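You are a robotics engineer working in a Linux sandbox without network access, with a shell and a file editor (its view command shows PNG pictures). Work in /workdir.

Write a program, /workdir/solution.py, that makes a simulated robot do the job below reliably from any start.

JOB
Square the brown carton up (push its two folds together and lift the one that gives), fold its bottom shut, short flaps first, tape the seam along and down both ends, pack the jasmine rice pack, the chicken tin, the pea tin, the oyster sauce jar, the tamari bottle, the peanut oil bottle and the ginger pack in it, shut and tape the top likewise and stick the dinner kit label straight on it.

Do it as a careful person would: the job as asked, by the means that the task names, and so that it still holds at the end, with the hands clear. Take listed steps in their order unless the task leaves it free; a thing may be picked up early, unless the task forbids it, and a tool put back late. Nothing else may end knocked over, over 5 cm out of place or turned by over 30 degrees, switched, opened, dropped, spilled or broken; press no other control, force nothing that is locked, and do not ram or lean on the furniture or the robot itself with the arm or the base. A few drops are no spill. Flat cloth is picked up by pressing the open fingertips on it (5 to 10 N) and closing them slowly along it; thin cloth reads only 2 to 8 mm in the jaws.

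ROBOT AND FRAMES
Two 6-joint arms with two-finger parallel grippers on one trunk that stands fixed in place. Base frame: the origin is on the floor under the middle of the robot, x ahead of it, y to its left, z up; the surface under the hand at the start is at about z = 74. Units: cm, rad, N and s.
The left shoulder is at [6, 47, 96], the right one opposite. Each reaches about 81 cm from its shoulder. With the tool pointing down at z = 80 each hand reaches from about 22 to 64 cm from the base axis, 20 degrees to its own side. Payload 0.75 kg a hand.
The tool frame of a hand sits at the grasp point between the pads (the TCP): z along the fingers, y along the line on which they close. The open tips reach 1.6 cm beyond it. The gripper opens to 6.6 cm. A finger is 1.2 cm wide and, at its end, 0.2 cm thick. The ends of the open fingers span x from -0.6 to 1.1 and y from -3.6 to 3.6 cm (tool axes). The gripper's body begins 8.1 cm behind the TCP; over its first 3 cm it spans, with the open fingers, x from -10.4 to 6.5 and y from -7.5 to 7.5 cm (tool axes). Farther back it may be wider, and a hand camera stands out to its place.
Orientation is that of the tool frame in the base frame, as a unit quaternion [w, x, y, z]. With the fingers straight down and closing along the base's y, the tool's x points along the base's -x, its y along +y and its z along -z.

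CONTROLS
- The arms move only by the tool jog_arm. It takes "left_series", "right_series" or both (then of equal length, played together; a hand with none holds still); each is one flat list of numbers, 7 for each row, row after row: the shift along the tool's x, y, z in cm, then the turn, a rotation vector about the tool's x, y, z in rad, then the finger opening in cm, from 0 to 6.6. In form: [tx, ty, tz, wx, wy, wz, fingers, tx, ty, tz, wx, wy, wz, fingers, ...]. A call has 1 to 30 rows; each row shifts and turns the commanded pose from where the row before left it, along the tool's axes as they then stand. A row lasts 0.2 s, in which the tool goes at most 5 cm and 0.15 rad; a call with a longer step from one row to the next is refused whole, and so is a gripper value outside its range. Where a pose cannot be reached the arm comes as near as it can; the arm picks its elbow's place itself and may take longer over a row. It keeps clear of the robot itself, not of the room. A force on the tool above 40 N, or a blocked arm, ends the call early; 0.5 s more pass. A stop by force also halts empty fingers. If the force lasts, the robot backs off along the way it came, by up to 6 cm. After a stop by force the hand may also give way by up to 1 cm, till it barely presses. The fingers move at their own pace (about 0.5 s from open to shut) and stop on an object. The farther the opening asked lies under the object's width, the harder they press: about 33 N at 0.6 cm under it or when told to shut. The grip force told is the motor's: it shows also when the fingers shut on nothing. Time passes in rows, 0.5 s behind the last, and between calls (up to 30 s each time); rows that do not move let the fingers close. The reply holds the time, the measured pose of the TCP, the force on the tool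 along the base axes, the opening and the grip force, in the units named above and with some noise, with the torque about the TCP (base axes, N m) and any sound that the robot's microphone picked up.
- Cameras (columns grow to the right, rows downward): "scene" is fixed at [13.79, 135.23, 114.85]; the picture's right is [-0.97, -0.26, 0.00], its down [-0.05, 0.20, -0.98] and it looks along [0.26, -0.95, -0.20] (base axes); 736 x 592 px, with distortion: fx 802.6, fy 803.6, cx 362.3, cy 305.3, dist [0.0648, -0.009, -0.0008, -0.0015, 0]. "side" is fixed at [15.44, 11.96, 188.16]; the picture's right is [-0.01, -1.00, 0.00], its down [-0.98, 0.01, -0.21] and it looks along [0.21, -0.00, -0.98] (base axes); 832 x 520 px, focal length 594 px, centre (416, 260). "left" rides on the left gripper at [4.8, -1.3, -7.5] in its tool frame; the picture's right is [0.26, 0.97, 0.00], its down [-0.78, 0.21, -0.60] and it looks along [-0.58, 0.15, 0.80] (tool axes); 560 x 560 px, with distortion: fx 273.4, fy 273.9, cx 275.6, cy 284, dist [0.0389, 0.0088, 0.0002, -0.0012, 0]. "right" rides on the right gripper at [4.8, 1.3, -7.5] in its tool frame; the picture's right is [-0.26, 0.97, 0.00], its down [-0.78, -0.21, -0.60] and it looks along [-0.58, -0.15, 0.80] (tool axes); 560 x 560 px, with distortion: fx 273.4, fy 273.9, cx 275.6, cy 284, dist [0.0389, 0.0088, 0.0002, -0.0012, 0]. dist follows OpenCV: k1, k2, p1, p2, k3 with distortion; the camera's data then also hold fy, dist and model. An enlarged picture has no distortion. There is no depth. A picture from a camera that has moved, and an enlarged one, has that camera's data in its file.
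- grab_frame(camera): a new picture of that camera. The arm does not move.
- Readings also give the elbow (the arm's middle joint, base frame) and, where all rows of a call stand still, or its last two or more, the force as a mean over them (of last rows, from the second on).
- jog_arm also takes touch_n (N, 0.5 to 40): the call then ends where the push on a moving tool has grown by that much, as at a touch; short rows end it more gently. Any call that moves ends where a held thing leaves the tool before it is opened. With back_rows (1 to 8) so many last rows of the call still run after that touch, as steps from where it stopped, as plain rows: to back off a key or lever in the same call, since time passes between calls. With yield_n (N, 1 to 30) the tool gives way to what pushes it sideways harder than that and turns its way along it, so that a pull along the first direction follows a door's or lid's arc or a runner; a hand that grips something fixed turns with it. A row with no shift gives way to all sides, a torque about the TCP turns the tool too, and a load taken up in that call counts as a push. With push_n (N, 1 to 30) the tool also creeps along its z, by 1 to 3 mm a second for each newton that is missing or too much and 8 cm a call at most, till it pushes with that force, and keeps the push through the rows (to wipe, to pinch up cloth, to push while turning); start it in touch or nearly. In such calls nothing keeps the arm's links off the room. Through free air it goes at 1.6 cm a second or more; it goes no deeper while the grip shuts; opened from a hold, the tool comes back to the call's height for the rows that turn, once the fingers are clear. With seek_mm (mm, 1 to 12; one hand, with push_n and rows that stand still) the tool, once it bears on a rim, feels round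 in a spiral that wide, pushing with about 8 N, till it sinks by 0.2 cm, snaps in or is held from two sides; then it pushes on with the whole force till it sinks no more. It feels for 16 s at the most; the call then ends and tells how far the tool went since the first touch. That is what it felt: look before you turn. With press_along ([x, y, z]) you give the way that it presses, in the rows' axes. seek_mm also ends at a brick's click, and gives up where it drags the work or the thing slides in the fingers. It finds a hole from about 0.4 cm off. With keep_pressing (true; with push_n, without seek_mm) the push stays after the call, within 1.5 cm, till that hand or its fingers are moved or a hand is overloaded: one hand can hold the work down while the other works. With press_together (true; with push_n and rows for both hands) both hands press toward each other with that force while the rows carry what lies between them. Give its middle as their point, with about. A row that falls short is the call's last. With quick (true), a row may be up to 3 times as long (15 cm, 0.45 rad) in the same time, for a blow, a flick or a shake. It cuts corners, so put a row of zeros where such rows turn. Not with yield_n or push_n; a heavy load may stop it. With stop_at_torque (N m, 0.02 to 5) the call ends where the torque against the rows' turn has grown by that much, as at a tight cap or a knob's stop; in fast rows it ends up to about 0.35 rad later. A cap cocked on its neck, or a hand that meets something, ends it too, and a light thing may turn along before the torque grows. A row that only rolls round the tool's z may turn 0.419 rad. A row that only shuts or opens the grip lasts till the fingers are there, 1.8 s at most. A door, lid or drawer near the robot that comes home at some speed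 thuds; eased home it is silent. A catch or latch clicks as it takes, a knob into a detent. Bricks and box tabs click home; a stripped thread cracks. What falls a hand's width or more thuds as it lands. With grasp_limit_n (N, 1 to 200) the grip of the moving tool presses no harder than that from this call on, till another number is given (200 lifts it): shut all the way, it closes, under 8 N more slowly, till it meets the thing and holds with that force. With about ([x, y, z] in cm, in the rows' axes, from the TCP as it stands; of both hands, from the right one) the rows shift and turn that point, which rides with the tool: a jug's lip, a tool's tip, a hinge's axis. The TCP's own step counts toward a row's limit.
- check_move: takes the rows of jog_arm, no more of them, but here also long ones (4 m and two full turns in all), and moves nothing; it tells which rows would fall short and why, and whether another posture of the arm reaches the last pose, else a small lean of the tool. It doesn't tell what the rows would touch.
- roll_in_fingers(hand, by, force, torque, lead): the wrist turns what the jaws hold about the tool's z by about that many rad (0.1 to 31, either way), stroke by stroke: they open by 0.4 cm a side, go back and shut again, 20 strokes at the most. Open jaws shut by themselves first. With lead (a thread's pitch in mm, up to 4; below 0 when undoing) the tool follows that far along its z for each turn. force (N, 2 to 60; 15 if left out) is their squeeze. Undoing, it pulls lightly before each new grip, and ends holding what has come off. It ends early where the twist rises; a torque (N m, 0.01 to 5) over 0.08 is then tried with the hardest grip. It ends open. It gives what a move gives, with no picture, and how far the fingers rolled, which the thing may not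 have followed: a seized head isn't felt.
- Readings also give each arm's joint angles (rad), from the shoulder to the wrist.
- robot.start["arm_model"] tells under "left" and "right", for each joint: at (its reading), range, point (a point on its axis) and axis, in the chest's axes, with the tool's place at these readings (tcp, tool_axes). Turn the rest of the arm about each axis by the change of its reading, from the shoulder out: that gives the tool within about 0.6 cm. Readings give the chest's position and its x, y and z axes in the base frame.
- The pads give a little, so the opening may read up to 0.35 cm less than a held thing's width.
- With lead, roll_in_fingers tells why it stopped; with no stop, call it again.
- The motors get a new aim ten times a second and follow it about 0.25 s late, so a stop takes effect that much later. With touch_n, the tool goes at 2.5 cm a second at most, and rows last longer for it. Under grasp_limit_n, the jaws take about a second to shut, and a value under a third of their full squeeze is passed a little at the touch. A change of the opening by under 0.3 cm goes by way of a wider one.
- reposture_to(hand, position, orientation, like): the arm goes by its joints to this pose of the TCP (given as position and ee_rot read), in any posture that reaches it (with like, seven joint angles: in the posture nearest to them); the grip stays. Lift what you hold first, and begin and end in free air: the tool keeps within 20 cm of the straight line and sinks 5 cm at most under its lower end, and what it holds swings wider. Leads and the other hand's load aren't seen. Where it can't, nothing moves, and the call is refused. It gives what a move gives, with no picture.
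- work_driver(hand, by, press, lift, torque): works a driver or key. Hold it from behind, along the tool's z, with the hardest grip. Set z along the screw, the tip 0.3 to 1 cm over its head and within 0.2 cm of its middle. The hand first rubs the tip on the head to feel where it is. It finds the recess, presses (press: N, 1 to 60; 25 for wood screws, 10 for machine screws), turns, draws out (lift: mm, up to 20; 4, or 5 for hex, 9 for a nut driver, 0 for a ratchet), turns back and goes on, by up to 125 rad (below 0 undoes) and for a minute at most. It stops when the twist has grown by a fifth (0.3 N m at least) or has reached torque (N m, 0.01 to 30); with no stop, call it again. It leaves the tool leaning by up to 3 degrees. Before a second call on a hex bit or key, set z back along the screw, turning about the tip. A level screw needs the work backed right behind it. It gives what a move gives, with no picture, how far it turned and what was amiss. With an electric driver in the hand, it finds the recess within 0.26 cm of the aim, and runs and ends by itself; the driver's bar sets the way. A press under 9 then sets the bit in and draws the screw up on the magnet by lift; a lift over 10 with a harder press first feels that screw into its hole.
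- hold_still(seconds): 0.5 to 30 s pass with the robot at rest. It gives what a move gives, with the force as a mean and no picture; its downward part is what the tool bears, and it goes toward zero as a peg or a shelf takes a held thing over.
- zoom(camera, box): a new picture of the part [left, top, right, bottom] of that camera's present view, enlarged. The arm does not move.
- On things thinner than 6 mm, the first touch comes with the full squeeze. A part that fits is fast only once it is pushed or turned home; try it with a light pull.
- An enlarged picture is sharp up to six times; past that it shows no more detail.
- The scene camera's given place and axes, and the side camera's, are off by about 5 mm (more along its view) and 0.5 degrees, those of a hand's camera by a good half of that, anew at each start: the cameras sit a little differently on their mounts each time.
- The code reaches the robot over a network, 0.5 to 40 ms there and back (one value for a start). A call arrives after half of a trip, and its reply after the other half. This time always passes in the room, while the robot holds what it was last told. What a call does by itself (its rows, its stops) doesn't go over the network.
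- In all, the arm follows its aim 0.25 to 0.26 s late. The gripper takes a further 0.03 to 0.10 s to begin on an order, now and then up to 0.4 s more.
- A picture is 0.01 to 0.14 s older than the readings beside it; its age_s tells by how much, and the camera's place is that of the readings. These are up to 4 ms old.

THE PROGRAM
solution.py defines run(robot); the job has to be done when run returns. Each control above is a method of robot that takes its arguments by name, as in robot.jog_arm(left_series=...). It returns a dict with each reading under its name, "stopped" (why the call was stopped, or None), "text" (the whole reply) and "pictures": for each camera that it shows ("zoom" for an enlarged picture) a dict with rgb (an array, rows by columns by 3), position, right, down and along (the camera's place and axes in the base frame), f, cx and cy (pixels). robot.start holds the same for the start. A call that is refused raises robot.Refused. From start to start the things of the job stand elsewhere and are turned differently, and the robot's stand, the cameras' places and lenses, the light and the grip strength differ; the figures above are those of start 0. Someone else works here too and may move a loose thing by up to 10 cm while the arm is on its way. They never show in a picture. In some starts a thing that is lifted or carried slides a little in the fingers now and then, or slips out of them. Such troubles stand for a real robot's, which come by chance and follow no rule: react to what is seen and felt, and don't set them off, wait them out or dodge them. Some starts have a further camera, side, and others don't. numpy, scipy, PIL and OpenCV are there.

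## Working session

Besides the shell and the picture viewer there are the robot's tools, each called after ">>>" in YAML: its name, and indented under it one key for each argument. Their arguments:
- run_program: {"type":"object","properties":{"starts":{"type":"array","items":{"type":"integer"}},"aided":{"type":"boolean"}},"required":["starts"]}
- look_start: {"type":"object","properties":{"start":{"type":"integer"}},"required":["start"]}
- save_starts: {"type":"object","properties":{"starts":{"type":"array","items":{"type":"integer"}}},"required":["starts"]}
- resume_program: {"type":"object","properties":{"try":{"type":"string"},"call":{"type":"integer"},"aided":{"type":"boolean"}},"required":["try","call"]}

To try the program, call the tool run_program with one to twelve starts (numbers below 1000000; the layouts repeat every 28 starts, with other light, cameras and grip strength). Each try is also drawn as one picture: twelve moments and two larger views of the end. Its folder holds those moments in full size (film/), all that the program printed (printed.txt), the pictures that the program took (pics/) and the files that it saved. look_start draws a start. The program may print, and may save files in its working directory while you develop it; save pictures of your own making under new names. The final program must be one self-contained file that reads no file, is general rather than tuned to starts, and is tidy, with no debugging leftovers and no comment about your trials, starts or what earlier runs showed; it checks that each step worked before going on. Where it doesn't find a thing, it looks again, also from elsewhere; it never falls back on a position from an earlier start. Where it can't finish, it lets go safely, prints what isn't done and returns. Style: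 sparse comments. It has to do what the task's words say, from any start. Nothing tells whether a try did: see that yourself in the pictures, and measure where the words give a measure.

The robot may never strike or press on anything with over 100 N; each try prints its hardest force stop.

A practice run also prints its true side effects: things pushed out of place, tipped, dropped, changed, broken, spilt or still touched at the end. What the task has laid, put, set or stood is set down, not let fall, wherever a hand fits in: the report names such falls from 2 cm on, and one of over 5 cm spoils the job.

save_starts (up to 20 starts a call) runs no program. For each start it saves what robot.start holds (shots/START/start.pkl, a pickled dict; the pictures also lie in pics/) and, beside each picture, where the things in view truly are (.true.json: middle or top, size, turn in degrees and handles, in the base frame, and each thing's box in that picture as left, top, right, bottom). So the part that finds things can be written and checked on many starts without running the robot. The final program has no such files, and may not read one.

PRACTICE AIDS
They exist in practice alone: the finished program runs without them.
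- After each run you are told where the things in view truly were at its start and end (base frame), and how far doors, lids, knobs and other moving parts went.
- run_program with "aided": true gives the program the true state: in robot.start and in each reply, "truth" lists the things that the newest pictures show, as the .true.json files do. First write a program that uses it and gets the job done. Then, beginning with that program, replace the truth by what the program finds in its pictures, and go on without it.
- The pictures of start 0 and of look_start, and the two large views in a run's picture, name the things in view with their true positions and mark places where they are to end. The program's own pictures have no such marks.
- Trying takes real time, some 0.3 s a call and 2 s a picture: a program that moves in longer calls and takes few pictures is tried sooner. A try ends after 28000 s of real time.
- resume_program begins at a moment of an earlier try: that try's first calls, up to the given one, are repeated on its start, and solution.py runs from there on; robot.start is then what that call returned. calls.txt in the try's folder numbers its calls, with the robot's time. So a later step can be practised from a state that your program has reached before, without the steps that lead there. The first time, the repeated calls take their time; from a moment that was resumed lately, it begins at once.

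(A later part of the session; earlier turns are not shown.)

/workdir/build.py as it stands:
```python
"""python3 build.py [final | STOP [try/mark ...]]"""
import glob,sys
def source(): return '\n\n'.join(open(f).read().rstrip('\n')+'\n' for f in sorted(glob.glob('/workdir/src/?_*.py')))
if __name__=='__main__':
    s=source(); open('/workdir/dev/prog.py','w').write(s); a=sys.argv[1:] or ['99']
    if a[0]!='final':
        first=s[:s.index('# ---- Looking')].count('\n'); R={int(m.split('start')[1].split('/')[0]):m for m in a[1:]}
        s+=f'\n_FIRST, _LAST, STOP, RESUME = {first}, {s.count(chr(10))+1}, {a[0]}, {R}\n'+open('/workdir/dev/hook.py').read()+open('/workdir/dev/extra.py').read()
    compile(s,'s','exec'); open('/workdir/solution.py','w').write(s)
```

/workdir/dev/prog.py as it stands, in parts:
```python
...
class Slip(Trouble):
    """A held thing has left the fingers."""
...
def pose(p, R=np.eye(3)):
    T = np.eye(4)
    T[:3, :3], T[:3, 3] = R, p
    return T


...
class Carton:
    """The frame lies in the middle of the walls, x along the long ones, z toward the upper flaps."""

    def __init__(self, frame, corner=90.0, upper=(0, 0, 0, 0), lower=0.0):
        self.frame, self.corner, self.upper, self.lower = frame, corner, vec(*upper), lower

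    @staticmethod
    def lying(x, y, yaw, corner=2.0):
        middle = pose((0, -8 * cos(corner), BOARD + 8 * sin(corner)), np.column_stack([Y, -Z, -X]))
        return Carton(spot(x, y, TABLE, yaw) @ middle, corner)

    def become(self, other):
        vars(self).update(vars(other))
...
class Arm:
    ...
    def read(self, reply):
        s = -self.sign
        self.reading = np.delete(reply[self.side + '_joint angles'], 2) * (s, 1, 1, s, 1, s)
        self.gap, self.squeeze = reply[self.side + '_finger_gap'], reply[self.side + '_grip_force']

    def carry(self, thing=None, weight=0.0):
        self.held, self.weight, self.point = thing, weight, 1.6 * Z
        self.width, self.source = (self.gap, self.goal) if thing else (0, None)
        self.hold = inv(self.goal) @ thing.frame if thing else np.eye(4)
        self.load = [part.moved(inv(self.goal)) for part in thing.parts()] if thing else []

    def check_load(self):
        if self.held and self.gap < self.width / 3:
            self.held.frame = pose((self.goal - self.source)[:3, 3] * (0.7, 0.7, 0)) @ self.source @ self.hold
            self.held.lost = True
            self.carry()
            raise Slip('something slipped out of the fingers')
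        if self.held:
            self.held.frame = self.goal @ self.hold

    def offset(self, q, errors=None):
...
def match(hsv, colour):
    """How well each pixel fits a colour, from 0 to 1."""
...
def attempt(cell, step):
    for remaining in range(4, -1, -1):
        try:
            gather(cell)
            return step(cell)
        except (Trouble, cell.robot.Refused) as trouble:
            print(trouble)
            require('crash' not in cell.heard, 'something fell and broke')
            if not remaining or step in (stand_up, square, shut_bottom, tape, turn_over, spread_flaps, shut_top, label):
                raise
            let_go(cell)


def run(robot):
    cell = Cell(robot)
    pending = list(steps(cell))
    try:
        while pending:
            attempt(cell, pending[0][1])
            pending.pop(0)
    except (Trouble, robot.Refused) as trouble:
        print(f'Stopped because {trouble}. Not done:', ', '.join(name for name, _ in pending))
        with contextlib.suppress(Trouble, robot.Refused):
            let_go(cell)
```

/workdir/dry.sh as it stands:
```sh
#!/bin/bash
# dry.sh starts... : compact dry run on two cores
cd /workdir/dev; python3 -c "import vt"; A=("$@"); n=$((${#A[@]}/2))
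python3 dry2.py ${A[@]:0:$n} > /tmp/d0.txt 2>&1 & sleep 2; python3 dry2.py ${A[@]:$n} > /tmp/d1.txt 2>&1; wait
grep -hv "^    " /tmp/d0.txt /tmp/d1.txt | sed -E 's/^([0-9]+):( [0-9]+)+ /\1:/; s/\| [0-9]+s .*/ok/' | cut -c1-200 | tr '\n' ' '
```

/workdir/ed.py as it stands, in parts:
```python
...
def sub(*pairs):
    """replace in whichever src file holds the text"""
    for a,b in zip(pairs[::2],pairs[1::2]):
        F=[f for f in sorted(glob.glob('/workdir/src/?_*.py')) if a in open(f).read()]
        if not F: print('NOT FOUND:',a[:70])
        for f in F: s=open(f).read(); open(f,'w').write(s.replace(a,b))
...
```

```bash
cd /workdir && cat ed.py | head -30; grep -n -B7 -A4 '!! 583' runs/081_start65/moves.txt | cut -c1-200; grep -n -B9 -A4 '!! 257' runs/081_start81/moves.txt | cut -c1-200; grep -n -B2 -A3 '!! 167' runs/081_start81/moves.txt | cut -c1-220; grep -h "return_gun" runs/081_start6[24]/moves.txt | cut -c1-130 | head -8
```

```text
import glob
def sub(*pairs):
    """replace in whichever src file holds the text"""
    for a,b in zip(pairs[::2],pairs[1::2]):
        F=[f for f in sorted(glob.glob('/workdir/src/?_*.py')) if a in open(f).read()]
        if not F: print('NOT FOUND:',a[:70])
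        for f in F: s=open(f).read(); open(f,'w').write(s.replace(a,b))
def put(text):
    """replace a whole def/class by name (same indentation)"""
    import re
    text=text.strip('\n')+'\n'; head=re.match(r'( *)(def|class) \w+[(:]',text); ind=head.group(1)
    for f in sorted(glob.glob('/workdir/src/?_*.py')):
        s=open(f).read(); m=re.search('^'+re.escape(head.group(0)),s,re.M)
        if m:
            e=re.compile(r'\n+(?= {0,%d}\S)|\n*\Z'%len(ind)).search(s,m.end())
            open(f,'w').write(s[:m.start()]+text.rstrip('\n')+s[e.start():]); return
    print('NOT FOUND:',head.group(0))
497-578 970.3 tape:1897 run_gun:1867 down_near_wall:1842 roll:1799 | r (14.5,14.7,93.7) e(-0.1,0.0,0.1) F[-8, 15, -9] g2.72 R(-9.9,-0.0,0.9)T(-12.7,-0.1,-3.7)t89 P6-0.4 S=92 bt=90 ft=90 lt=90 rt=90 C(
498-   -- 579 {'heard': 'rip'}
499-579 971.2 tape:1897 run_gun:1867 down_near_wall:1842 roll:1799 | r (15.3,14.0,94.0) e(-0.4,0.1,0.1) F[-9, 16, -8] g2.77 R(-9.3,-0.0,0.2)T(-12.7,-0.2,-4.5)t89 P6-0.0 S=92 bt=90 ft=90 lt=90 rt=90 C(
500-   -- 580 {'heard': 'snap'}
501-580 975.5 tape:1897 run_gun:1867 down_near_wall:1844 swing:1789 | r (20.7,10.8,108.6) e(0.1,0.1,0.2) F[0, 0, -10] g2.38 R(-17.9,0.2,5.2)T(-20.7,1.4,4.7)t91 S=92 bt=90 ft=90 lt=90 rt=90 C(41.0,6.3,
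502-581 978.3 tape:1897 run_gun:1868 swing:1789 | r (44.7,-10.0,109.8) e(-0.2,0.2,0.8) F[-7, -6, -5] g2.23 R(8.9,-3.9,6.7)T(8.2,-3.2,6.0)t93 S=92 bt=90 ft=90 lt=90 rt=90 C(41.0,6.3,79.7) y-32 t90
503-582 982.8 tape:1897 run_gun:1869 return_gun:1750 | r (51.0,-51.7,97.5) e(-0.2,-0.1,0.7) F[2, -1, -2] g2.2 R(52.3,-33.5,-1.7)T(52.4,-34.1,-2.6)t96 S=92 bt=90 ft=90 lt=90 rt=90 C(40.9,6.3,79.7) y-32
504:   !! 583 stopped in row 17 (right hand): the held thing left the tool; the commanded pose is now the measured one
505-586 988.7 tape:1897 run_gun:1869 return_gun:1752 | r (45.5,-50.3,80.1) e(0.1,0.0,0.1) F[-5, 2, 3] g0.0 S=92 bt=90 fb=90 ft=90 lt=90 rt=90 C(40.9,6.3,79.7) y-32 t90
506-587 990.7 tape:1897 run_gun:1870 | l (42.6,12.8,92.9) e(0.1,-0.0,-0.2) F[10, -6, -3] g6.54 bt=90 fb=90 ft=90 lt=90 rt=90 C(40.9,6.4,79.7) y-32 t90
507-588 994.6 tape:1897 run_gun:1871 | l (33.8,42.0,107.7) e(-0.0,0.0,0.0) F[8, -2, 4] g6.54  C(40.9,6.4,79.7) y-32 t90
508-589 996.0 tape:1897 run_gun:1872 retrieve_gun:1772 find_gun:1764 | r (45.4,-50.4,86.0) e(0.1,-0.1,-0.0) F[-2, 0, -6] g0.0  C(40.9,6.4,79.7) y-32 t90
185-  measure 247 sup 0.61/80 at(37.5,-1.7) y-35 S92 [90, 90, 90, 90] err(-0.3,-0.2,-0.1)0 | S=92 bb=90 fb=90 lb=90 rb=91
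186-  flaps 247 True [-1, -1, -4, -13, -8, -6] S=92 bb=90 fb=90 lb=90 rb=91
187-# m7 call 248 t 435 real 660 fold the bottom
188-250 445.9 tape:1897 run_gun:1853 take_gun:1726 approach:1688 | r (45.7,-54.0,96.8) e(-0.0,-0.2,0.1) F[-8, 3, -1] g6.6 S=92 bb=90 fb=90 lb=90 rb=91 C(42.1,5.3,87.7) y146 t90
189-  sight 252 q0.76 moved 0.6 tape(-0.5,-0.2)-1
190-253 447.7 tape:1897 run_gun:1853 take_gun:1726 approach:1690 | r (46.1,-54.1,96.7) e(-0.1,-0.4,0.0) F[-9, 2, 0] g6.6 S=92 bb=90 fb=90 lb=90 rb=91 C(42.1,5.3,87.7) y146 t90
191-254 450.1 tape:1897 run_gun:1853 take_gun:1730 | r (41.2,-51.2,76.7) e(-0.3,-0.0,-0.0) F[2, -1, 3] g4.49 S=92 bb=90 fb=90 rb=91 C(42.1,5.3,87.7) y146 t90
192-255 451.2 tape:1897 run_gun:1853 take_gun:1733 | r (42.9,-51.0,76.7) e(0.3,-0.0,0.0) F[-7, 2, 2] g3.18 S=92 bb=90 fb=90 rb=91 C(42.1,5.3,87.7) y146 t90
193-256 452.1 tape:1897 run_gun:1853 take_gun:1734 | r (42.9,-51.0,76.8) e(0.3,-0.0,0.1) F[-8, 0, 3] g2.31 S=92 bb=90 fb=90 rb=91 C(42.1,5.3,87.7) y146 t90
194:   !! 257 stopped in row 17 (right hand): the held thing left the tool; the commanded pose is now the measured one
195-260 458.0 tape:1897 run_gun:1853 take_gun:1740 | r (48.1,-47.5,91.8) e(0.0,0.0,0.2) F[-6, 3, 3] g0.0 S=92 bb=90 fb=90 lb=90 rb=91 C(42.2,5.4,87.8) y145 t90
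196-261 460.1 tape:1897 run_gun:1851 find_gun:1764 | r (48.0,-47.6,97.6) e(-0.1,0.0,-0.0) F[0, 0, -5] g0.0 S=92 bb=90 fb=90 lb=90 rb=91 C(42.2,5.4,87.8) y145 t90
197-262 464.0 tape:1897 run_gun:1851 find_gun:1765 find:1083 look:1007 | r (37.7,-43.2,92.8) e(0.2,-0.2,-0.1) F[6, 2, -3] g6.62 S=92 bb=90 fb=90 lb=90 rb=91 C(42.2,5.4,87.8) y145 t90
198-265 468.2 tape:1897 run_gun:1851 find_gun:1765 find:1083 look:1007 | r (41.6,-33.2,90.4) e(-0.0,-0.0,-0.0) F[-4, -6, 0] g6.62 S=92 bb=90 fb=90 lb=90 rb=91 C(42.2,5.5,87.8) y145 t90
114-165 268.6 open_up:1421 | l (46.3,17.7,75.4) e(0.3,-0.3,-0.0) F[-6, 4, 8] g0.0 P2-1.0 | r (46.2,-25.5,75.2) e(-0.4,-0.6,-0.4) F[-7, -4, 16] g0.0 P4-2.8  S=2 C(46.4,5.0,74.2) y-89 t0
115-166 269.6 open_up:1424 | r (46.3,-25.5,75.2) e(0.0,-1.5,-0.3) F[-11, -16, 18] g0.0  S=2 C(46.4,5.0,74.2) y-89 t0
116:   !! 167 stopped in row 2 (right hand): the force on the tool passed its limit at 40 N (the readings are from after the stop); the commanded pose is now the measured one
117-170 272.4 open_up:1426 | r (46.2,-24.7,75.3) e(0.0,0.0,0.0) F[4, 4, 2] g0.0  S=2 C(46.4,5.0,74.2) y-89 t0
118-171 275.0 open_up:1426 | r (46.5,-22.5,75.6) e(0.3,-0.0,0.0) F[-8, -6, 4] g0.0  S=2 C(46.4,6.0,74.2) y-89 t0
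119-172 276.1 open_up:1428 squeeze:1412 | l (46.7,17.8,76.0) e(0.4,0.1,0.6) F[-8, 16, 2] g0.0 P8-0.3 | r (46.8,-22.5,75.6) e(0.6,-0.1,0.2) F[-6, -15, 4] g0.0 P8-1.8  S=4 C(47.0,5.9,74.5) y-89 t2
292 491.6 tape:1897 run_gun:1869 return_gun:1750 | r (47.8,-42.2,97.3) e(-0.3,0.1,0.5) F[2, -1, 0] g2.15 R(42.4,-26.0,-9.6)T(42.6,
293 495.9 tape:1897 run_gun:1869 return_gun:1752 | r (41.5,-42.7,77.6) e(-0.0,0.1,0.0) F[10, 0, -8] g2.15 R(41.0,-23.0,-16.9)T(41.
294 497.3 tape:1897 run_gun:1869 return_gun:1756 | r (40.2,-42.5,76.8) e(-0.1,0.3,0.1) F[7, 0, -3] g4.46 S=92 bb=90 fb=90 lb=92 rb
295 499.0 tape:1897 run_gun:1869 return_gun:1757 | r (44.8,-45.3,96.3) e(-0.2,0.1,-0.4) F[-1, 0, -6] g4.46 S=92 bb=90 fb=90 lb=92 
599 1022.3 tape:1897 run_gun:1869 return_gun:1750 | r (47.9,-41.9,97.4) e(-0.2,0.3,0.7) F[3, 0, -1] g2.17 R(44.7,-26.4,-2.3)T(44.0
600 1026.5 tape:1897 run_gun:1869 return_gun:1752 | r (41.5,-42.5,77.6) e(-0.1,0.3,0.0) F[9, -1, -6] g2.17 R(43.1,-22.1,-8.0)T(43.
601 1027.8 tape:1897 run_gun:1869 return_gun:1756 | r (40.0,-42.5,76.7) e(-0.3,0.2,-0.0) F[8, 0, -5] g4.48 S=92 bt=90 ft=90 lt=90 
602 1029.5 tape:1897 run_gun:1869 return_gun:1757 | r (44.8,-45.1,96.6) e(-0.2,0.2,-0.1) F[0, 0, -5] g4.48 S=92 bt=90 fb=90 ft=90 
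```

```bash
cd /workdir && python3 - <<'EOF'
import glob,re
n=0
for d in sorted(glob.glob('/workdir/runs/0[78]*_start*')):
    try: L=open(d+'/log.txt').read().split('\n')
    except: continue
    n+=1; step=''
    for i,l in enumerate(L):
        if l.startswith('# m'): step=l.split()[1]
        m=re.match(r'  sight (\d+) q([\d.]+) moved (\S+) (.*)',l)
        if m and (m.group(3)=='inf' or float(m.group(3))>3): print(d.split('/')[-1],step,l.strip())
print(n)
EOF
```

```text
072_start7 m1 sight 100 q0.06 moved inf chic(-0.6,0.0)
073_start11 m1 sight 101 q0.26 moved inf oyst(-0.3,0.4)
073_start27 m1 sight 100 q0.19 moved inf chic(-0.6,0.7)
074_start10 m13 sight 391 q0.15 moved inf pea (0.1,0.2)
074_start25 m1 sight 116 q0.25 moved inf ging(-0.2,0.0)-1
076_start32 m1 sight 100 q0.23 moved inf pea (-0.7,0.4)
076_start34 m14 sight 409 q0.13 moved inf oyst(-0.2,0.4)
078_start53 m12 sight 385 q0.11 moved inf chic(-0.3,-0.2)
079_start29 m13 sight 416 q0.19 moved inf pea (-0.2,-0.5)
081_start62 m1 sight 116 q0.24 moved inf oyst(-0.1,0.5)
89
```

```bash
cd /workdir && PYTHONPATH=. python3 - <<'EOF'
from ed import *
sub("""            self.held.frame = pose((self.goal - self.source)[:3, 3] * (0.7, 0.7, 0)) @ self.source @ self.hold
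            self.held.lost = True
            self.carry()
            raise Slip('something slipped out of the fingers')
        if self.held:
            self.held.frame = self.goal @ self.hold
""","""            thing.frame = pose((self.goal - self.source)[:3, 3] * (0.7, 0.7, 0)) @ self.source @ self.hold
            thing.lost = True
            self.carry()
            raise Slip(f'the {thing.name} slipped out of the fingers')
        if thing:
            thing.frame = self.goal @ self.hold
""",
"""        if self.held and self.gap < self.width / 3:
""","""        thing = self.held
        if thing and self.gap < self.width / 3:
""",
'''z toward the upper flaps."""

''','''z toward the upper flaps."""
    name = 'carton'

''',
"for remaining in range(4, -1, -1):","for remaining in range(7, -1, -1):",
"""    except (Trouble, robot.Refused) as trouble:
        print(f'Stopped""","""    except Exception as trouble:
        print(f'Stopped""")
EOF
sed -n 70,200p dev/hook.py | grep -n "def run" -A32 | cut -c1-220; cat dev/extra.py | head -20
```

```text
52:def run(robot):
53-    global R, _CAMS
54-    R = _Robot(robot); first = 0; t0 = time.time(); _CAMS = robot.start.get('pictures')
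55-    if robot.start['time'] > 0: first, R.n, R.truth, _CAMS, cell = _U(open(f'/workdir/runs/{RESUME[START]}.pk', 'rb')).load()
56-    else: cell = Cell(R)
57-    for o, fresh in zip([cell, *cell.arms], (lambda c: [c, *c.arms])(Cell(R))): vars(o).update({k: v for k, v in vars(fresh).items() if k not in vars(o)})
58-    _S = list(steps(cell)); _S.insert(2, ("-", lambda c: None))
59-    for k, (name, step) in list(enumerate(_S))[first:STOP]:
60-        try: attempt(cell, step)
61-        except Exception as e:
62-            log('FAIL', k, name, repr(e), [(x.name, x.lineno) for x in traceback.extract_tb(e.__traceback__) if x.lineno < _LAST][-5:]); snap('fail', (42, 0, 85), 35); return
63-        cell.wait(.5); _dump(f'm{k+1}', (k + 1, R.n, R.truth, _CAMS, cell)); log(f'# m{k+1} call {R.n} t {R.last["time"]:.0f} real {time.time()-t0:.0f} {name}')
64-        if k == 0:
65-            log('  front', cell.front, 'edge', cell.edge, *map(_off, cell.things))
66-            pickle.dump({'edge': cell.edge, 'front': cell.front, **{t.name: t.frame for t in cell.things}}, open(f'/workdir/data/lay{START%28}.pkl', 'wb'))
67-    log('DONE')
@_wrap(None, 'peel_label')
def _(old, c, *a, **k):
    r = old(c, *a, **k); c.picture(c.right); snap('peeled', c.right.at[:3, 3] - 8 * Z, 20); return r
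@_wrap(Cell, 'flaps_down')
def _(old, c, p, flaps, others):
    n = len(_ALL); r = old(c, p, flaps, others); e = [(f[1] - .5) * f[2] / len(p) for f in _ALL[n:]]; log('  flaps', R.n, r, [round(a - b) for a, b in zip(e[::2], e[1::2])], _state().split(' C(')[0]); return r
```

```bash
cd /workdir && python3 build.py && ./dry.sh 12 2>&1 | tail -3 | cut -c1-200; python3 build.py
```

```text
12:ok 
```

>>> run_program:
  starts: [96,97,98,99,100,101,102,103,104,105,106,107]
  aided: true

```text
start 96: the program ran to its end; ended at 1232 s after 749 calls; force stops 0; side effects: none; picture: runs/083_start96/film.png
truly, at the start (base frame, cm): brown carton middle [43.2, 0.4, 74.2], turned -70.0 degrees; jasmine rice pack middle [60.5, 17.8, 78.4], turned 102.0 degrees; brown carton inside top [38.5, -1.2, 82.3], turned -70.0 degrees; chicken tin middle [54.0, 27.3, 77.0], turned 166.0 degrees; pea tin middle [44.6, 33.9, 77.7], turned -151.0 degrees; oyster sauce jar middle [49.0, 17.7, 77.3], turned -156.0 degrees; tamari bottle middle [39.9, 26.1, 78.5], turned 100.0 degrees; peanut oil bottle middle [60.7, 38.3, 78.0], turned -9.0 degrees; ginger pack middle [35.2, 17.7, 77.0], turned -177.0 degrees; dinner kit label middle [74.3, -35.0, 81.5], turned -101.0 degrees; brown carton front bottom flap middle [34.1, -2.8, 74.2], turned to 0.0 degrees (shut 90.0, open 0.0); brown carton left bottom flap middle [33.5, 0.1, 74.8], turned to 0.0 degrees (shut 90.0, open 0.0); brown carton back bottom flap middle [39.6, -17.9, 75.1], turned to 0.0 degrees (shut 90.0, open 0.0); brown carton left wall middle [42.2, 3.3, 74.8], turned to 2.0 degrees (shut 90.0, open 0.0); brown carton right bottom flap middle [40.9, -20.6, 74.5], turned to -0.0 degrees (shut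 90.0, open 0.0); brown carton back wall middle [48.6, -14.6, 75.1], turned to 178.0 degrees (shut 90.0, open 0.0)
truly, at the end (base frame, cm): brown carton middle [42.5, 4.8, 79.7], turned -34.0 degrees; jasmine rice pack middle [30.5, 0.3, 79.1], turned 146.0 degrees; chicken tin middle [44.7, -2.7, 77.7], turned -58.0 degrees; pea tin middle [41.1, -8.1, 78.4], turned 24.0 degrees; oyster sauce jar middle [38.1, -3.0, 77.8], turned -92.0 degrees; tamari bottle middle [33.7, 5.0, 79.2], turned 106.0 degrees; peanut oil bottle middle [34.2, -5.2, 78.3], turned -92.0 degrees; ginger pack middle [39.4, 2.7, 77.3], turned 56.0 degrees; dinner kit label middle [35.4, -4.5, 85.5], turned -124.0 degrees; red tape gun middle [51.1, -45.6, 76.9], turned 2.0 degrees; knob bezel middle [46.7, 53.7, 74.4], turned -90.0 degrees; stove knob middle [54.7, 54.2, 75.4], turned -60.0 degrees; knob bezel middle [46.7, 61.7, 74.4], turned -90.0 degrees; stove knob middle [54.7, 61.7, 75.4], turned -120.0 degrees; brown carton back top flap middle [35.3, -5.1, 85.3], turned to 90.2 degrees (shut 90.0, open 0.0); igniter cap middle [62.2, 54.2, 75.5], turned -90.0 degrees
truly, parts that move: brown carton front bottom flap turns from 90 (shut) to 0 (open) degrees: 0 at the start, -3.3 to 90.5 on the way, 90.1 at the end; brown carton left bottom flap turns from 90 (shut) to 0 (open) degrees: 0 at the start, -3.2 to 154.2 on the way, 89.7 at the end; brown carton back bottom flap turns from 90 (shut) to 0 (open) degrees: 0 at the start, -6 to 90.5 on the way, 90 at the end; brown carton left wall turns from 90 (shut) to 0 (open) degrees: 2 at the start, 2 to 135 on the way, 91.3 at the end; brown carton right bottom flap turns from 90 (shut) to 0 (open) degrees: -0 at the start, -0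 to 153.3 on the way, 89.8 at the end; brown carton back wall turns from 90 (shut) to 0 (open) degrees: 178 at the start, 87.7 to 178 on the way, 88.7 at the end; brown carton right wall turns from 90 (shut) to 0 (open) degrees: 2 at the start, 2 to 135 on the way, 91.3 at the end; brown carton left top flap turns from 90 (shut) to 0 (open) degrees: 0 at the start, -118.1 to 99.8 on the way, 89.9 at the end

start 97: the program ran to its end; ended at 1124 s after 665 calls; force stops 0; side effects: none; picture: runs/083_start97/film.png
truly, at the start (base frame, cm): jasmine rice pack middle [57.8, 46.3, 78.4], turned 89.0 degrees; brown carton inside top [29.0, 4.5, 82.3], turned -82.0 degrees; chicken tin middle [32.9, 29.9, 77.0], turned -165.0 degrees; pea tin middle [54.9, 35.6, 77.7], turned -35.0 degrees; oyster sauce jar middle [41.5, 29.9, 77.3], turned -112.0 degrees; tamari bottle middle [41.5, 22.6, 78.5], turned -1.0 degrees; peanut oil bottle middle [37.8, 39.1, 78.0], turned -180.0 degrees; ginger pack middle [57.4, 21.2, 77.0], turned 21.0 degrees; dinner kit label middle [66.6, -30.1, 81.5], turned -83.0 degrees; brown carton back wall middle [36.2, -10.7, 75.1], turned to 178.0 degrees (shut 90.0, open 0.0); brown carton left wall middle [33.5, 8.1, 74.8], turned to 2.0 degrees (shut 90.0, open 0.0); brown carton back top flap middle [45.7, -9.3, 75.1], turned to 0.0 degrees (shut 90.0, open 0.0); brown carton right wall middle [36.6, -13.7, 74.5], turned to 2.0 degrees (shut 90.0, open 0.0); brown carton back bottom flap middle [26.6, -12.0, 75.1], turned to 0.0 degrees (shut 90.0, open 0.0); brown carton front top flap middle [43.4, 6.5, 74.2], turned to 0.0 degrees (shut 90.0, open 0.0); brown carton front bottom flap middle [24.4, 3.8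, 74.2], turned to 0.0 degrees (shut 90.0, open 0.0)
truly, at the end (base frame, cm): brown carton middle [41.5, 5.9, 79.7], turned -32.0 degrees; jasmine rice pack middle [29.5, 0.8, 79.1], turned 149.0 degrees; chicken tin middle [43.7, -2.0, 77.7], turned -136.0 degrees; pea tin middle [41.2, -7.3, 78.4], turned -137.0 degrees; oyster sauce jar middle [37.3, -2.3, 77.8], turned -43.0 degrees; tamari bottle middle [32.8, 5.7, 79.2], turned 16.0 degrees; peanut oil bottle middle [33.5, -4.9, 78.3], turned -160.0 degrees; ginger pack middle [38.2, 3.5, 77.3], turned -122.0 degrees; dinner kit label middle [34.4, -3.7, 85.5], turned -122.0 degrees; red tape gun middle [41.1, -36.2, 76.9], turned 26.0 degrees; knob bezel middle [36.7, 63.7, 74.4], turned -90.0 degrees; stove knob middle [44.7, 64.2, 75.4], turned -60.0 degrees; igniter cap middle [52.2, 64.2, 75.5], turned -90.0 degrees; brown carton back top flap middle [34.6, -4.3, 85.3], turned to 90.2 degrees (shut 90.0, open 0.0); brown carton back wall middle [32.5, -7.7, 79.7], turned to 88.2 degrees (shut 90.0, open 0.0); knob bezel middle [36.7, 71.7, 74.4], turned -90.0 degrees
truly, parts that move: brown carton back wall turns from 90 (shut) to 0 (open) degrees: 178 at the start, 86.7 to 178 on the way, 88.2 at the end; brown carton left wall turns from 90 (shut) to 0 (open) degrees: 2 at the start, 2 to 135 on the way, 91.8 at the end; brown carton back top flap turns from 90 (shut) to 0 (open) degrees: 0 at the start, -116.5 to 90.3 on the way, 90.2 at the end; brown carton right wall turns from 90 (shut) to 0 (open) degrees: 2 at the start, 2 to 135 on the way, 91.8 at the end; brown carton back bottom flap turns from 90 (shut) to 0 (open) degrees: 0 at the start, -8.1 to 90.4 on the way, 90 at the end;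 brown carton front top flap turns from 90 (shut) to 0 (open) degrees: 0 at the start, -115.5 to 90.3 on the way, 90.2 at the end; brown carton front bottom flap turns from 90 (shut) to 0 (open) degrees: 0 at the start, -3.5 to 90.4 on the way, 90 at the end; brown carton right bottom flap turns from 90 (shut) to 0 (open) degrees: -0 at the start, -0.1 to 151.5 on the way, 89.7 at the end

start 98: the program ran to its end; ended at 1056 s after 611 calls; force stops 0; side effects: none; picture: runs/083_start98/film.png
truly, at the start (base frame, cm): brown carton middle [48.7, 24.4, 74.2], turned -102.0 degrees; jasmine rice pack middle [42.7, 49.1, 78.4], turned -123.0 degrees; brown carton inside top [43.9, 25.4, 82.3], turned -102.0 degrees; chicken tin middle [71.3, 19.5, 77.0], turned -116.0 degrees; pea tin middle [69.1, 28.3, 77.7], turned -11.0 degrees; oyster sauce jar middle [72.8, 41.5, 77.3], turned 1.0 degrees; tamari bottle middle [54.4, 43.4, 78.5], turned 134.0 degrees; peanut oil bottle middle [60.7, 50.5, 78.0], turned 137.0 degrees; ginger pack middle [36.0, 41.3, 77.0], turned -42.0 degrees; dinner kit label middle [74.6, -29.0, 81.5], turned -59.0 degrees; brown carton right bottom flap middle [35.9, 7.6, 74.5], turned to -0.0 degrees (shut 90.0, open 0.0); brown carton back bottom flap middle [36.1, 10.7, 75.1], turned to 0.0 degrees (shut 90.0, open 0.0); brown carton right wall middle [44.9, 5.7, 74.5], turned to 2.0 degrees (shut 90.0, open 0.0); brown carton back wall middle [45.5, 8.7, 75.1], turned to 178.0 degrees (shut 90.0, open 0.0); brown carton left bottom flap middle [40.3, 29.2, 74.8], turned to 0.0 degrees (shut 90.0, open 0.0); brown carton front bottom flap middle [39.3, 26.3, 74.2], turned to 0.0 degrees (shut 90.0,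 open 0.0)
truly, at the end (base frame, cm): brown carton middle [41.1, 6.0, 79.7], turned -32.0 degrees; jasmine rice pack middle [29.0, 1.2, 79.1], turned 147.0 degrees; brown carton inside top [36.8, -1.0, 74.8], turned -32.0 degrees; chicken tin middle [43.3, -1.5, 77.7], turned 132.0 degrees; pea tin middle [40.7, -7.5, 78.4], turned -63.0 degrees; oyster sauce jar middle [37.1, -2.1, 77.8], turned -23.0 degrees; tamari bottle middle [32.0, 6.3, 79.2], turned 111.0 degrees; peanut oil bottle middle [33.0, -4.4, 78.3], turned 45.0 degrees; ginger pack middle [37.9, 3.9, 77.3], turned -122.0 degrees; dinner kit label middle [34.0, -3.9, 85.5], turned -121.0 degrees; red tape gun middle [50.4, -23.8, 76.9], turned -2.0 degrees; brown carton back top flap middle [34.2, -4.2, 85.3], turned to 90.3 degrees (shut 90.0, open 0.0); brown carton back wall middle [32.1, -7.7, 79.7], turned to 88.4 degrees (shut 90.0, open 0.0); brown carton right top flap middle [42.7, -4.5, 84.9], turned to 90.0 degrees (shut 90.0, open 0.0); knob bezel middle [46.7, 68.7, 74.4], turned -90.0 degrees
truly, parts that move: brown carton right bottom flap turns from 90 (shut) to 0 (open) degrees: -0 at the start, -0.7 to 153.4 on the way, 89.7 at the end; brown carton back bottom flap turns from 90 (shut) to 0 (open) degrees: 0 at the start, -7.1 to 90.4 on the way, 90 at the end; brown carton right wall turns from 90 (shut) to 0 (open) degrees: 2 at the start, 2 to 135 on the way, 91.6 at the end; brown carton back wall turns from 90 (shut) to 0 (open) degrees: 178 at the start, 87.7 to 178 on the way, 88.4 at the end; brown carton left bottom flap turns from 90 (shut) to 0 (open) degrees: 0 at the start, -4.1 to 154.1 on the way, 89.7 at the end; brown carton front bottom flap turns from 90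 (shut) to 0 (open) degrees: 0 at the start, -1.5 to 90.5 on the way, 90 at the end; brown carton left wall turns from 90 (shut) to 0 (open) degrees: 2 at the start, 2 to 135 on the way, 91.6 at the end; brown carton left top flap turns from 90 (shut) to 0 (open) degrees: 0 at the start, -102.3 to 97.9 on the way, 90 at the end

start 99: the program ran to its end; ended at 1114 s after 661 calls; force stops 0; side effects: none; picture: runs/083_start99/film.png
truly, at the start (base frame, cm): brown carton middle [48.1, 5.6, 74.2], turned -91.0 degrees; jasmine rice pack middle [65.0, 23.4, 78.4], turned -66.0 degrees; brown carton inside top [43.1, 5.7, 82.3], turned -91.0 degrees; chicken tin middle [35.9, 39.1, 77.0], turned 172.0 degrees; pea tin middle [48.9, 30.7, 77.7], turned -152.0 degrees; oyster sauce jar middle [40.6, 27.6, 77.3], turned -164.0 degrees; tamari bottle middle [46.3, 48.4, 78.5], turned -163.0 degrees; peanut oil bottle middle [58.7, 35.4, 78.0], turned 103.0 degrees; ginger pack middle [32.4, 26.9, 77.0], turned -53.0 degrees; dinner kit label middle [67.8, -21.4, 81.5], turned -88.0 degrees; brown carton front bottom flap middle [38.4, 5.7, 74.2], turned to 0.0 degrees (shut 90.0, open 0.0); brown carton back bottom flap middle [38.1, -10.2, 75.1], turned to 0.0 degrees (shut 90.0, open 0.0); brown carton left bottom flap middle [38.9, 8.7, 74.8], turned to 0.0 degrees (shut 90.0, open 0.0); brown carton back wall middle [47.7, -10.4, 75.1], turned to 178.0 degrees (shut 90.0, open 0.0); brown carton left wall middle [48.1, 8.6, 74.8], turned to 2.0 degrees (shut 90.0, open 0.0); brown carton left top flap middle [57.4, 8.4, 74.8], turned to 0.0 degrees (shut 90.0, open 0.0)
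truly, at the end (base frame, cm): brown carton middle [40.9, 6.8, 79.7], turned -31.0 degrees; jasmine rice pack middle [28.9, 1.7, 79.1], turned -31.0 degrees; chicken tin middle [43.4, -0.6, 77.7], turned -121.0 degrees; pea tin middle [40.4, -6.8, 78.4], turned -106.0 degrees; oyster sauce jar middle [36.9, -1.3, 77.8], turned -146.0 degrees; tamari bottle middle [32.0, 6.9, 79.2], turned 175.0 degrees; peanut oil bottle middle [33.1, -3.9, 78.3], turned -9.0 degrees; ginger pack middle [37.8, 4.5, 77.3], turned -121.0 degrees; dinner kit label middle [34.1, -2.8, 85.5], turned -121.0 degrees; red tape gun middle [46.6, -33.8, 76.9], turned 6.0 degrees; brown carton back top flap middle [34.1, -3.5, 85.3], turned to 90.2 degrees (shut 90.0, open 0.0); brown carton back wall middle [32.0, -7.0, 79.7], turned to 88.0 degrees (shut 90.0, open 0.0); brown carton right top flap middle [42.6, -3.6, 84.9], turned to 89.9 degrees (shut 90.0, open 0.0); brown carton left top flap middle [30.3, 3.4, 84.9], turned to 89.9 degrees (shut 90.0, open 0.0)
truly, parts that move: brown carton front bottom flap turns from 90 (shut) to 0 (open) degrees: 0 at the start, -3.7 to 90.4 on the way, 90 at the end; brown carton back bottom flap turns from 90 (shut) to 0 (open) degrees: 0 at the start, -7.6 to 90.5 on the way, 90 at the end; brown carton left bottom flap turns from 90 (shut) to 0 (open) degrees: 0 at the start, -4 to 154.8 on the way, 89.7 at the end; brown carton back wall turns from 90 (shut) to 0 (open) degrees: 178 at the start, 87.7 to 178 on the way, 88 at the end; brown carton left wall turns from 90 (shut) to 0 (open) degrees: 2 at the start, 2 to 135 on the way, 92 at the end; brown carton left top flap turns from 90 (shut) to 0 (open) degrees: 0 at the start, -102.5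 to 100 on the way, 89.9 at the end; brown carton front top flap turns from 90 (shut) to 0 (open) degrees: 0 at the start, -114.7 to 90.3 on the way, 90.2 at the end; brown carton right wall turns from 90 (shut) to 0 (open) degrees: 2 at the start, 2 to 135 on the way, 92 at the end

start 100: the program ran to its end; ended at 1203 s after 742 calls; force stops 1, the hardest at 40 N; side effects: none; picture: runs/083_start100/film.png
truly, at the start (base frame, cm): brown carton middle [30.1, -13.0, 74.2], turned -83.0 degrees; jasmine rice pack middle [61.4, -10.8, 78.4], turned -49.0 degrees; brown carton inside top [25.1, -13.6, 82.3], turned -83.0 degrees; chicken tin middle [33.2, 16.0, 77.0], turned 112.0 degrees; pea tin middle [55.3, 13.7, 77.7], turned -7.0 degrees; oyster sauce jar middle [47.0, 5.0, 77.3], turned 41.0 degrees; tamari bottle middle [42.9, 13.9, 78.5], turned 45.0 degrees; peanut oil bottle middle [30.8, 28.2, 78.0], turned -54.0 degrees; ginger pack middle [37.3, 5.3, 77.0], turned -71.0 degrees; dinner kit label middle [72.0, -46.7, 81.5], turned -88.0 degrees; brown carton left wall middle [29.7, -10.0, 74.8], turned to 2.0 degrees (shut 90.0, open 0.0); brown carton left top flap middle [38.9, -8.9, 74.8], turned to 0.0 degrees (shut 90.0, open 0.0); brown carton front top flap middle [39.6, -11.9, 74.2], turned to 0.0 degrees (shut 90.0, open 0.0); brown carton back wall middle [31.9, -28.9, 75.1], turned to 178.0 degrees (shut 90.0, open 0.0); brown carton left bottom flap middle [20.5, -11.1, 74.8], turned to 0.0 degrees (shut 90.0, open 0.0); brown carton front bottom flap middle [20.5, -14.1, 74.2], turned to 0.0 degrees (shut 90.0, open 0.0)
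truly, at the end (base frame, cm): brown carton middle [42.8, 5.6, 79.7], turned -33.0 degrees; jasmine rice pack middle [30.9, 0.7, 79.1], turned -33.0 degrees; brown carton inside top [38.4, -1.3, 74.8], turned -33.0 degrees; chicken tin middle [44.7, -1.9, 77.7], turned -151.0 degrees; pea tin middle [42.3, -7.4, 78.4], turned 43.0 degrees; oyster sauce jar middle [38.6, -2.4, 77.8], turned 57.0 degrees; tamari bottle middle [33.4, 6.3, 79.2], turned 41.0 degrees; peanut oil bottle middle [34.8, -4.7, 78.3], turned -146.0 degrees; ginger pack middle [39.5, 3.4, 77.3], turned -123.0 degrees; dinner kit label middle [72.0, -46.7, 81.5], turned -88.0 degrees; brown carton left top flap middle [32.2, 2.6, 84.9], turned to 90.0 degrees (shut 90.0, open 0.0); brown carton left wall middle [28.8, 4.8, 79.7], turned to 91.6 degrees (shut 90.0, open 0.0); brown carton front top flap middle [40.6, 2.1, 85.3], turned to 90.3 degrees (shut 90.0, open 0.0); brown carton left bottom flap middle [32.2, 2.6, 74.5], turned to 89.7 degrees (shut 90.0, open 0.0); brown carton back top flap middle [35.8, -4.5, 85.3], turned to 90.1 degrees (shut 90.0, open 0.0); brown carton front bottom flap middle [40.6, 2.1, 74.2], turned to 90.0 degrees (shut 90.0, open 0.0)
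truly, parts that move: brown carton left wall turns from 90 (shut) to 0 (open) degrees: 2 at the start, 2 to 135 on the way, 91.6 at the end; brown carton left top flap turns from 90 (shut) to 0 (open) degrees: 0 at the start, -118.3 to 99.2 on the way, 90 at the end; brown carton front top flap turns from 90 (shut) to 0 (open) degrees: 0 at the start, -115.7 to 90.3 on the way, 90.3 at the end; brown carton back wall turns from 90 (shut) to 0 (open) degrees: 178 at the start, 84.5 to 178 on the way, 88.4 at the end; brown carton left bottom flap turns from 90 (shut) to 0 (open) degrees: 0 at the start, -3.3 to 149.1 on the way, 89.7 at the end; brown carton front bottom flap turns from 90 (shut) to 0 (open) degrees: 0 at the start, -1.5 to 90.3 on the way, 90 at the end; brown carton right wall turns from 90 (shut) to 0 (open) degrees: 2 at the start, 2 to 135 on the way, 91.6 at the end; brown carton right top flap turns from 90 (shut) to 0 (open) degrees: -0 at the start, -108.1 to 93.9 on the way, 90 at the end
the pea tin slipped out of the fingers
the oyster sauce jar slipped out of the fingers
the tape gun is not to be seen

start 101: the program ran to its end; ended at 1276 s after 760 calls; force stops 0; side effects: none; picture: runs/083_start101/film.png
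truly, at the start (base frame, cm): brown carton middle [46.4, 2.9, 74.2], turned -92.0 degrees; jasmine rice pack middle [68.6, 30.8, 78.4], turned -24.0 degrees; brown carton inside top [41.4, 3.1, 82.3], turned -92.0 degrees; chicken tin middle [47.9, 22.0, 77.0], turned 38.0 degrees; pea tin middle [36.8, 28.1, 77.7], turned -7.0 degrees; oyster sauce jar middle [47.8, 36.1, 77.3], turned -87.0 degrees; tamari bottle middle [54.4, 43.3, 78.5], turned -103.0 degrees; peanut oil bottle middle [34.3, 18.7, 78.0], turned 145.0 degrees; ginger pack middle [66.1, 8.8, 77.0], turned 141.0 degrees; dinner kit label middle [69.3, -39.7, 81.5], turned -87.0 degrees; brown carton back bottom flap middle [36.2, -12.7, 75.1], turned to 0.0 degrees (shut 90.0, open 0.0); brown carton front bottom flap middle [36.8, 3.3, 74.2], turned to 0.0 degrees (shut 90.0, open 0.0); brown carton right bottom flap middle [36.5, -15.7, 74.5], turned to -0.0 degrees (shut 90.0, open 0.0); brown carton left bottom flap middle [37.3, 6.3, 74.8], turned to 0.0 degrees (shut 90.0, open 0.0); brown carton back wall middle [45.8, -13.0, 75.1], turned to 178.0 degrees (shut 90.0, open 0.0); brown carton right wall middle [45.7, -16.1, 74.5], turned to 2.0 degrees (shut 90.0, open 0.0)
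truly, at the end (base frame, cm): brown carton middle [41.6, 5.8, 79.7], turned -33.0 degrees; jasmine rice pack middle [29.7, 1.0, 79.1], turned 147.0 degrees; brown carton inside top [37.2, -1.1, 74.8], turned -33.0 degrees; chicken tin middle [43.5, -1.7, 77.7], turned 107.0 degrees; pea tin middle [40.9, -7.5, 78.4], turned -97.0 degrees; oyster sauce jar middle [37.3, -2.2, 77.8], turned -101.0 degrees; tamari bottle middle [32.8, 6.2, 79.2], turned -124.0 degrees; peanut oil bottle middle [33.2, -4.3, 78.3], turned 93.0 degrees; ginger pack middle [38.4, 3.7, 77.3], turned 57.0 degrees; dinner kit label middle [34.7, -3.8, 85.5], turned -123.0 degrees; red tape gun middle [45.2, -35.5, 76.9], turned 4.0 degrees; knob bezel middle [41.7, 58.7, 74.4], turned -90.0 degrees; stove knob middle [49.7, 59.2, 75.4], turned -60.0 degrees; knob bezel middle [41.7, 66.7, 74.4], turned -90.0 degrees; igniter cap middle [57.2, 59.2, 75.5], turned -90.0 degrees; stove knob middle [49.7, 66.7, 75.4], turned -120.0 degrees
truly, parts that move: brown carton back bottom flap turns from 90 (shut) to 0 (open) degrees: 0 at the start, -6.7 to 90.5 on the way, 90 at the end; brown carton front bottom flap turns from 90 (shut) to 0 (open) degrees: 0 at the start, -3.8 to 90.4 on the way, 90 at the end; brown carton right bottom flap turns from 90 (shut) to 0 (open) degrees: -0 at the start, -0.5 to 151 on the way, 89.7 at the end; brown carton left bottom flap turns from 90 (shut) to 0 (open) degrees: 0 at the start, -4.3 to 154.2 on the way, 89.7 at the end; brown carton back wall turns from 90 (shut) to 0 (open) degrees: 178 at the start, 87.7 to 178 on the way, 88.3 at the end; brown carton right wall turns from 90 (shut) to 0 (open) degrees: 2 at the start, 2 to 135 on the way,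 91.7 at the end; brown carton left wall turns from 90 (shut) to 0 (open) degrees: 2 at the start, 2 to 135 on the way, 91.7 at the end; brown carton left top flap turns from 90 (shut) to 0 (open) degrees: 0 at the start, -102.4 to 97.4 on the way, 89.9 at the end

start 102: the program ran to its end; ended at 1126 s after 681 calls; force stops 0; side effects: none; picture: runs/083_start102/film.png
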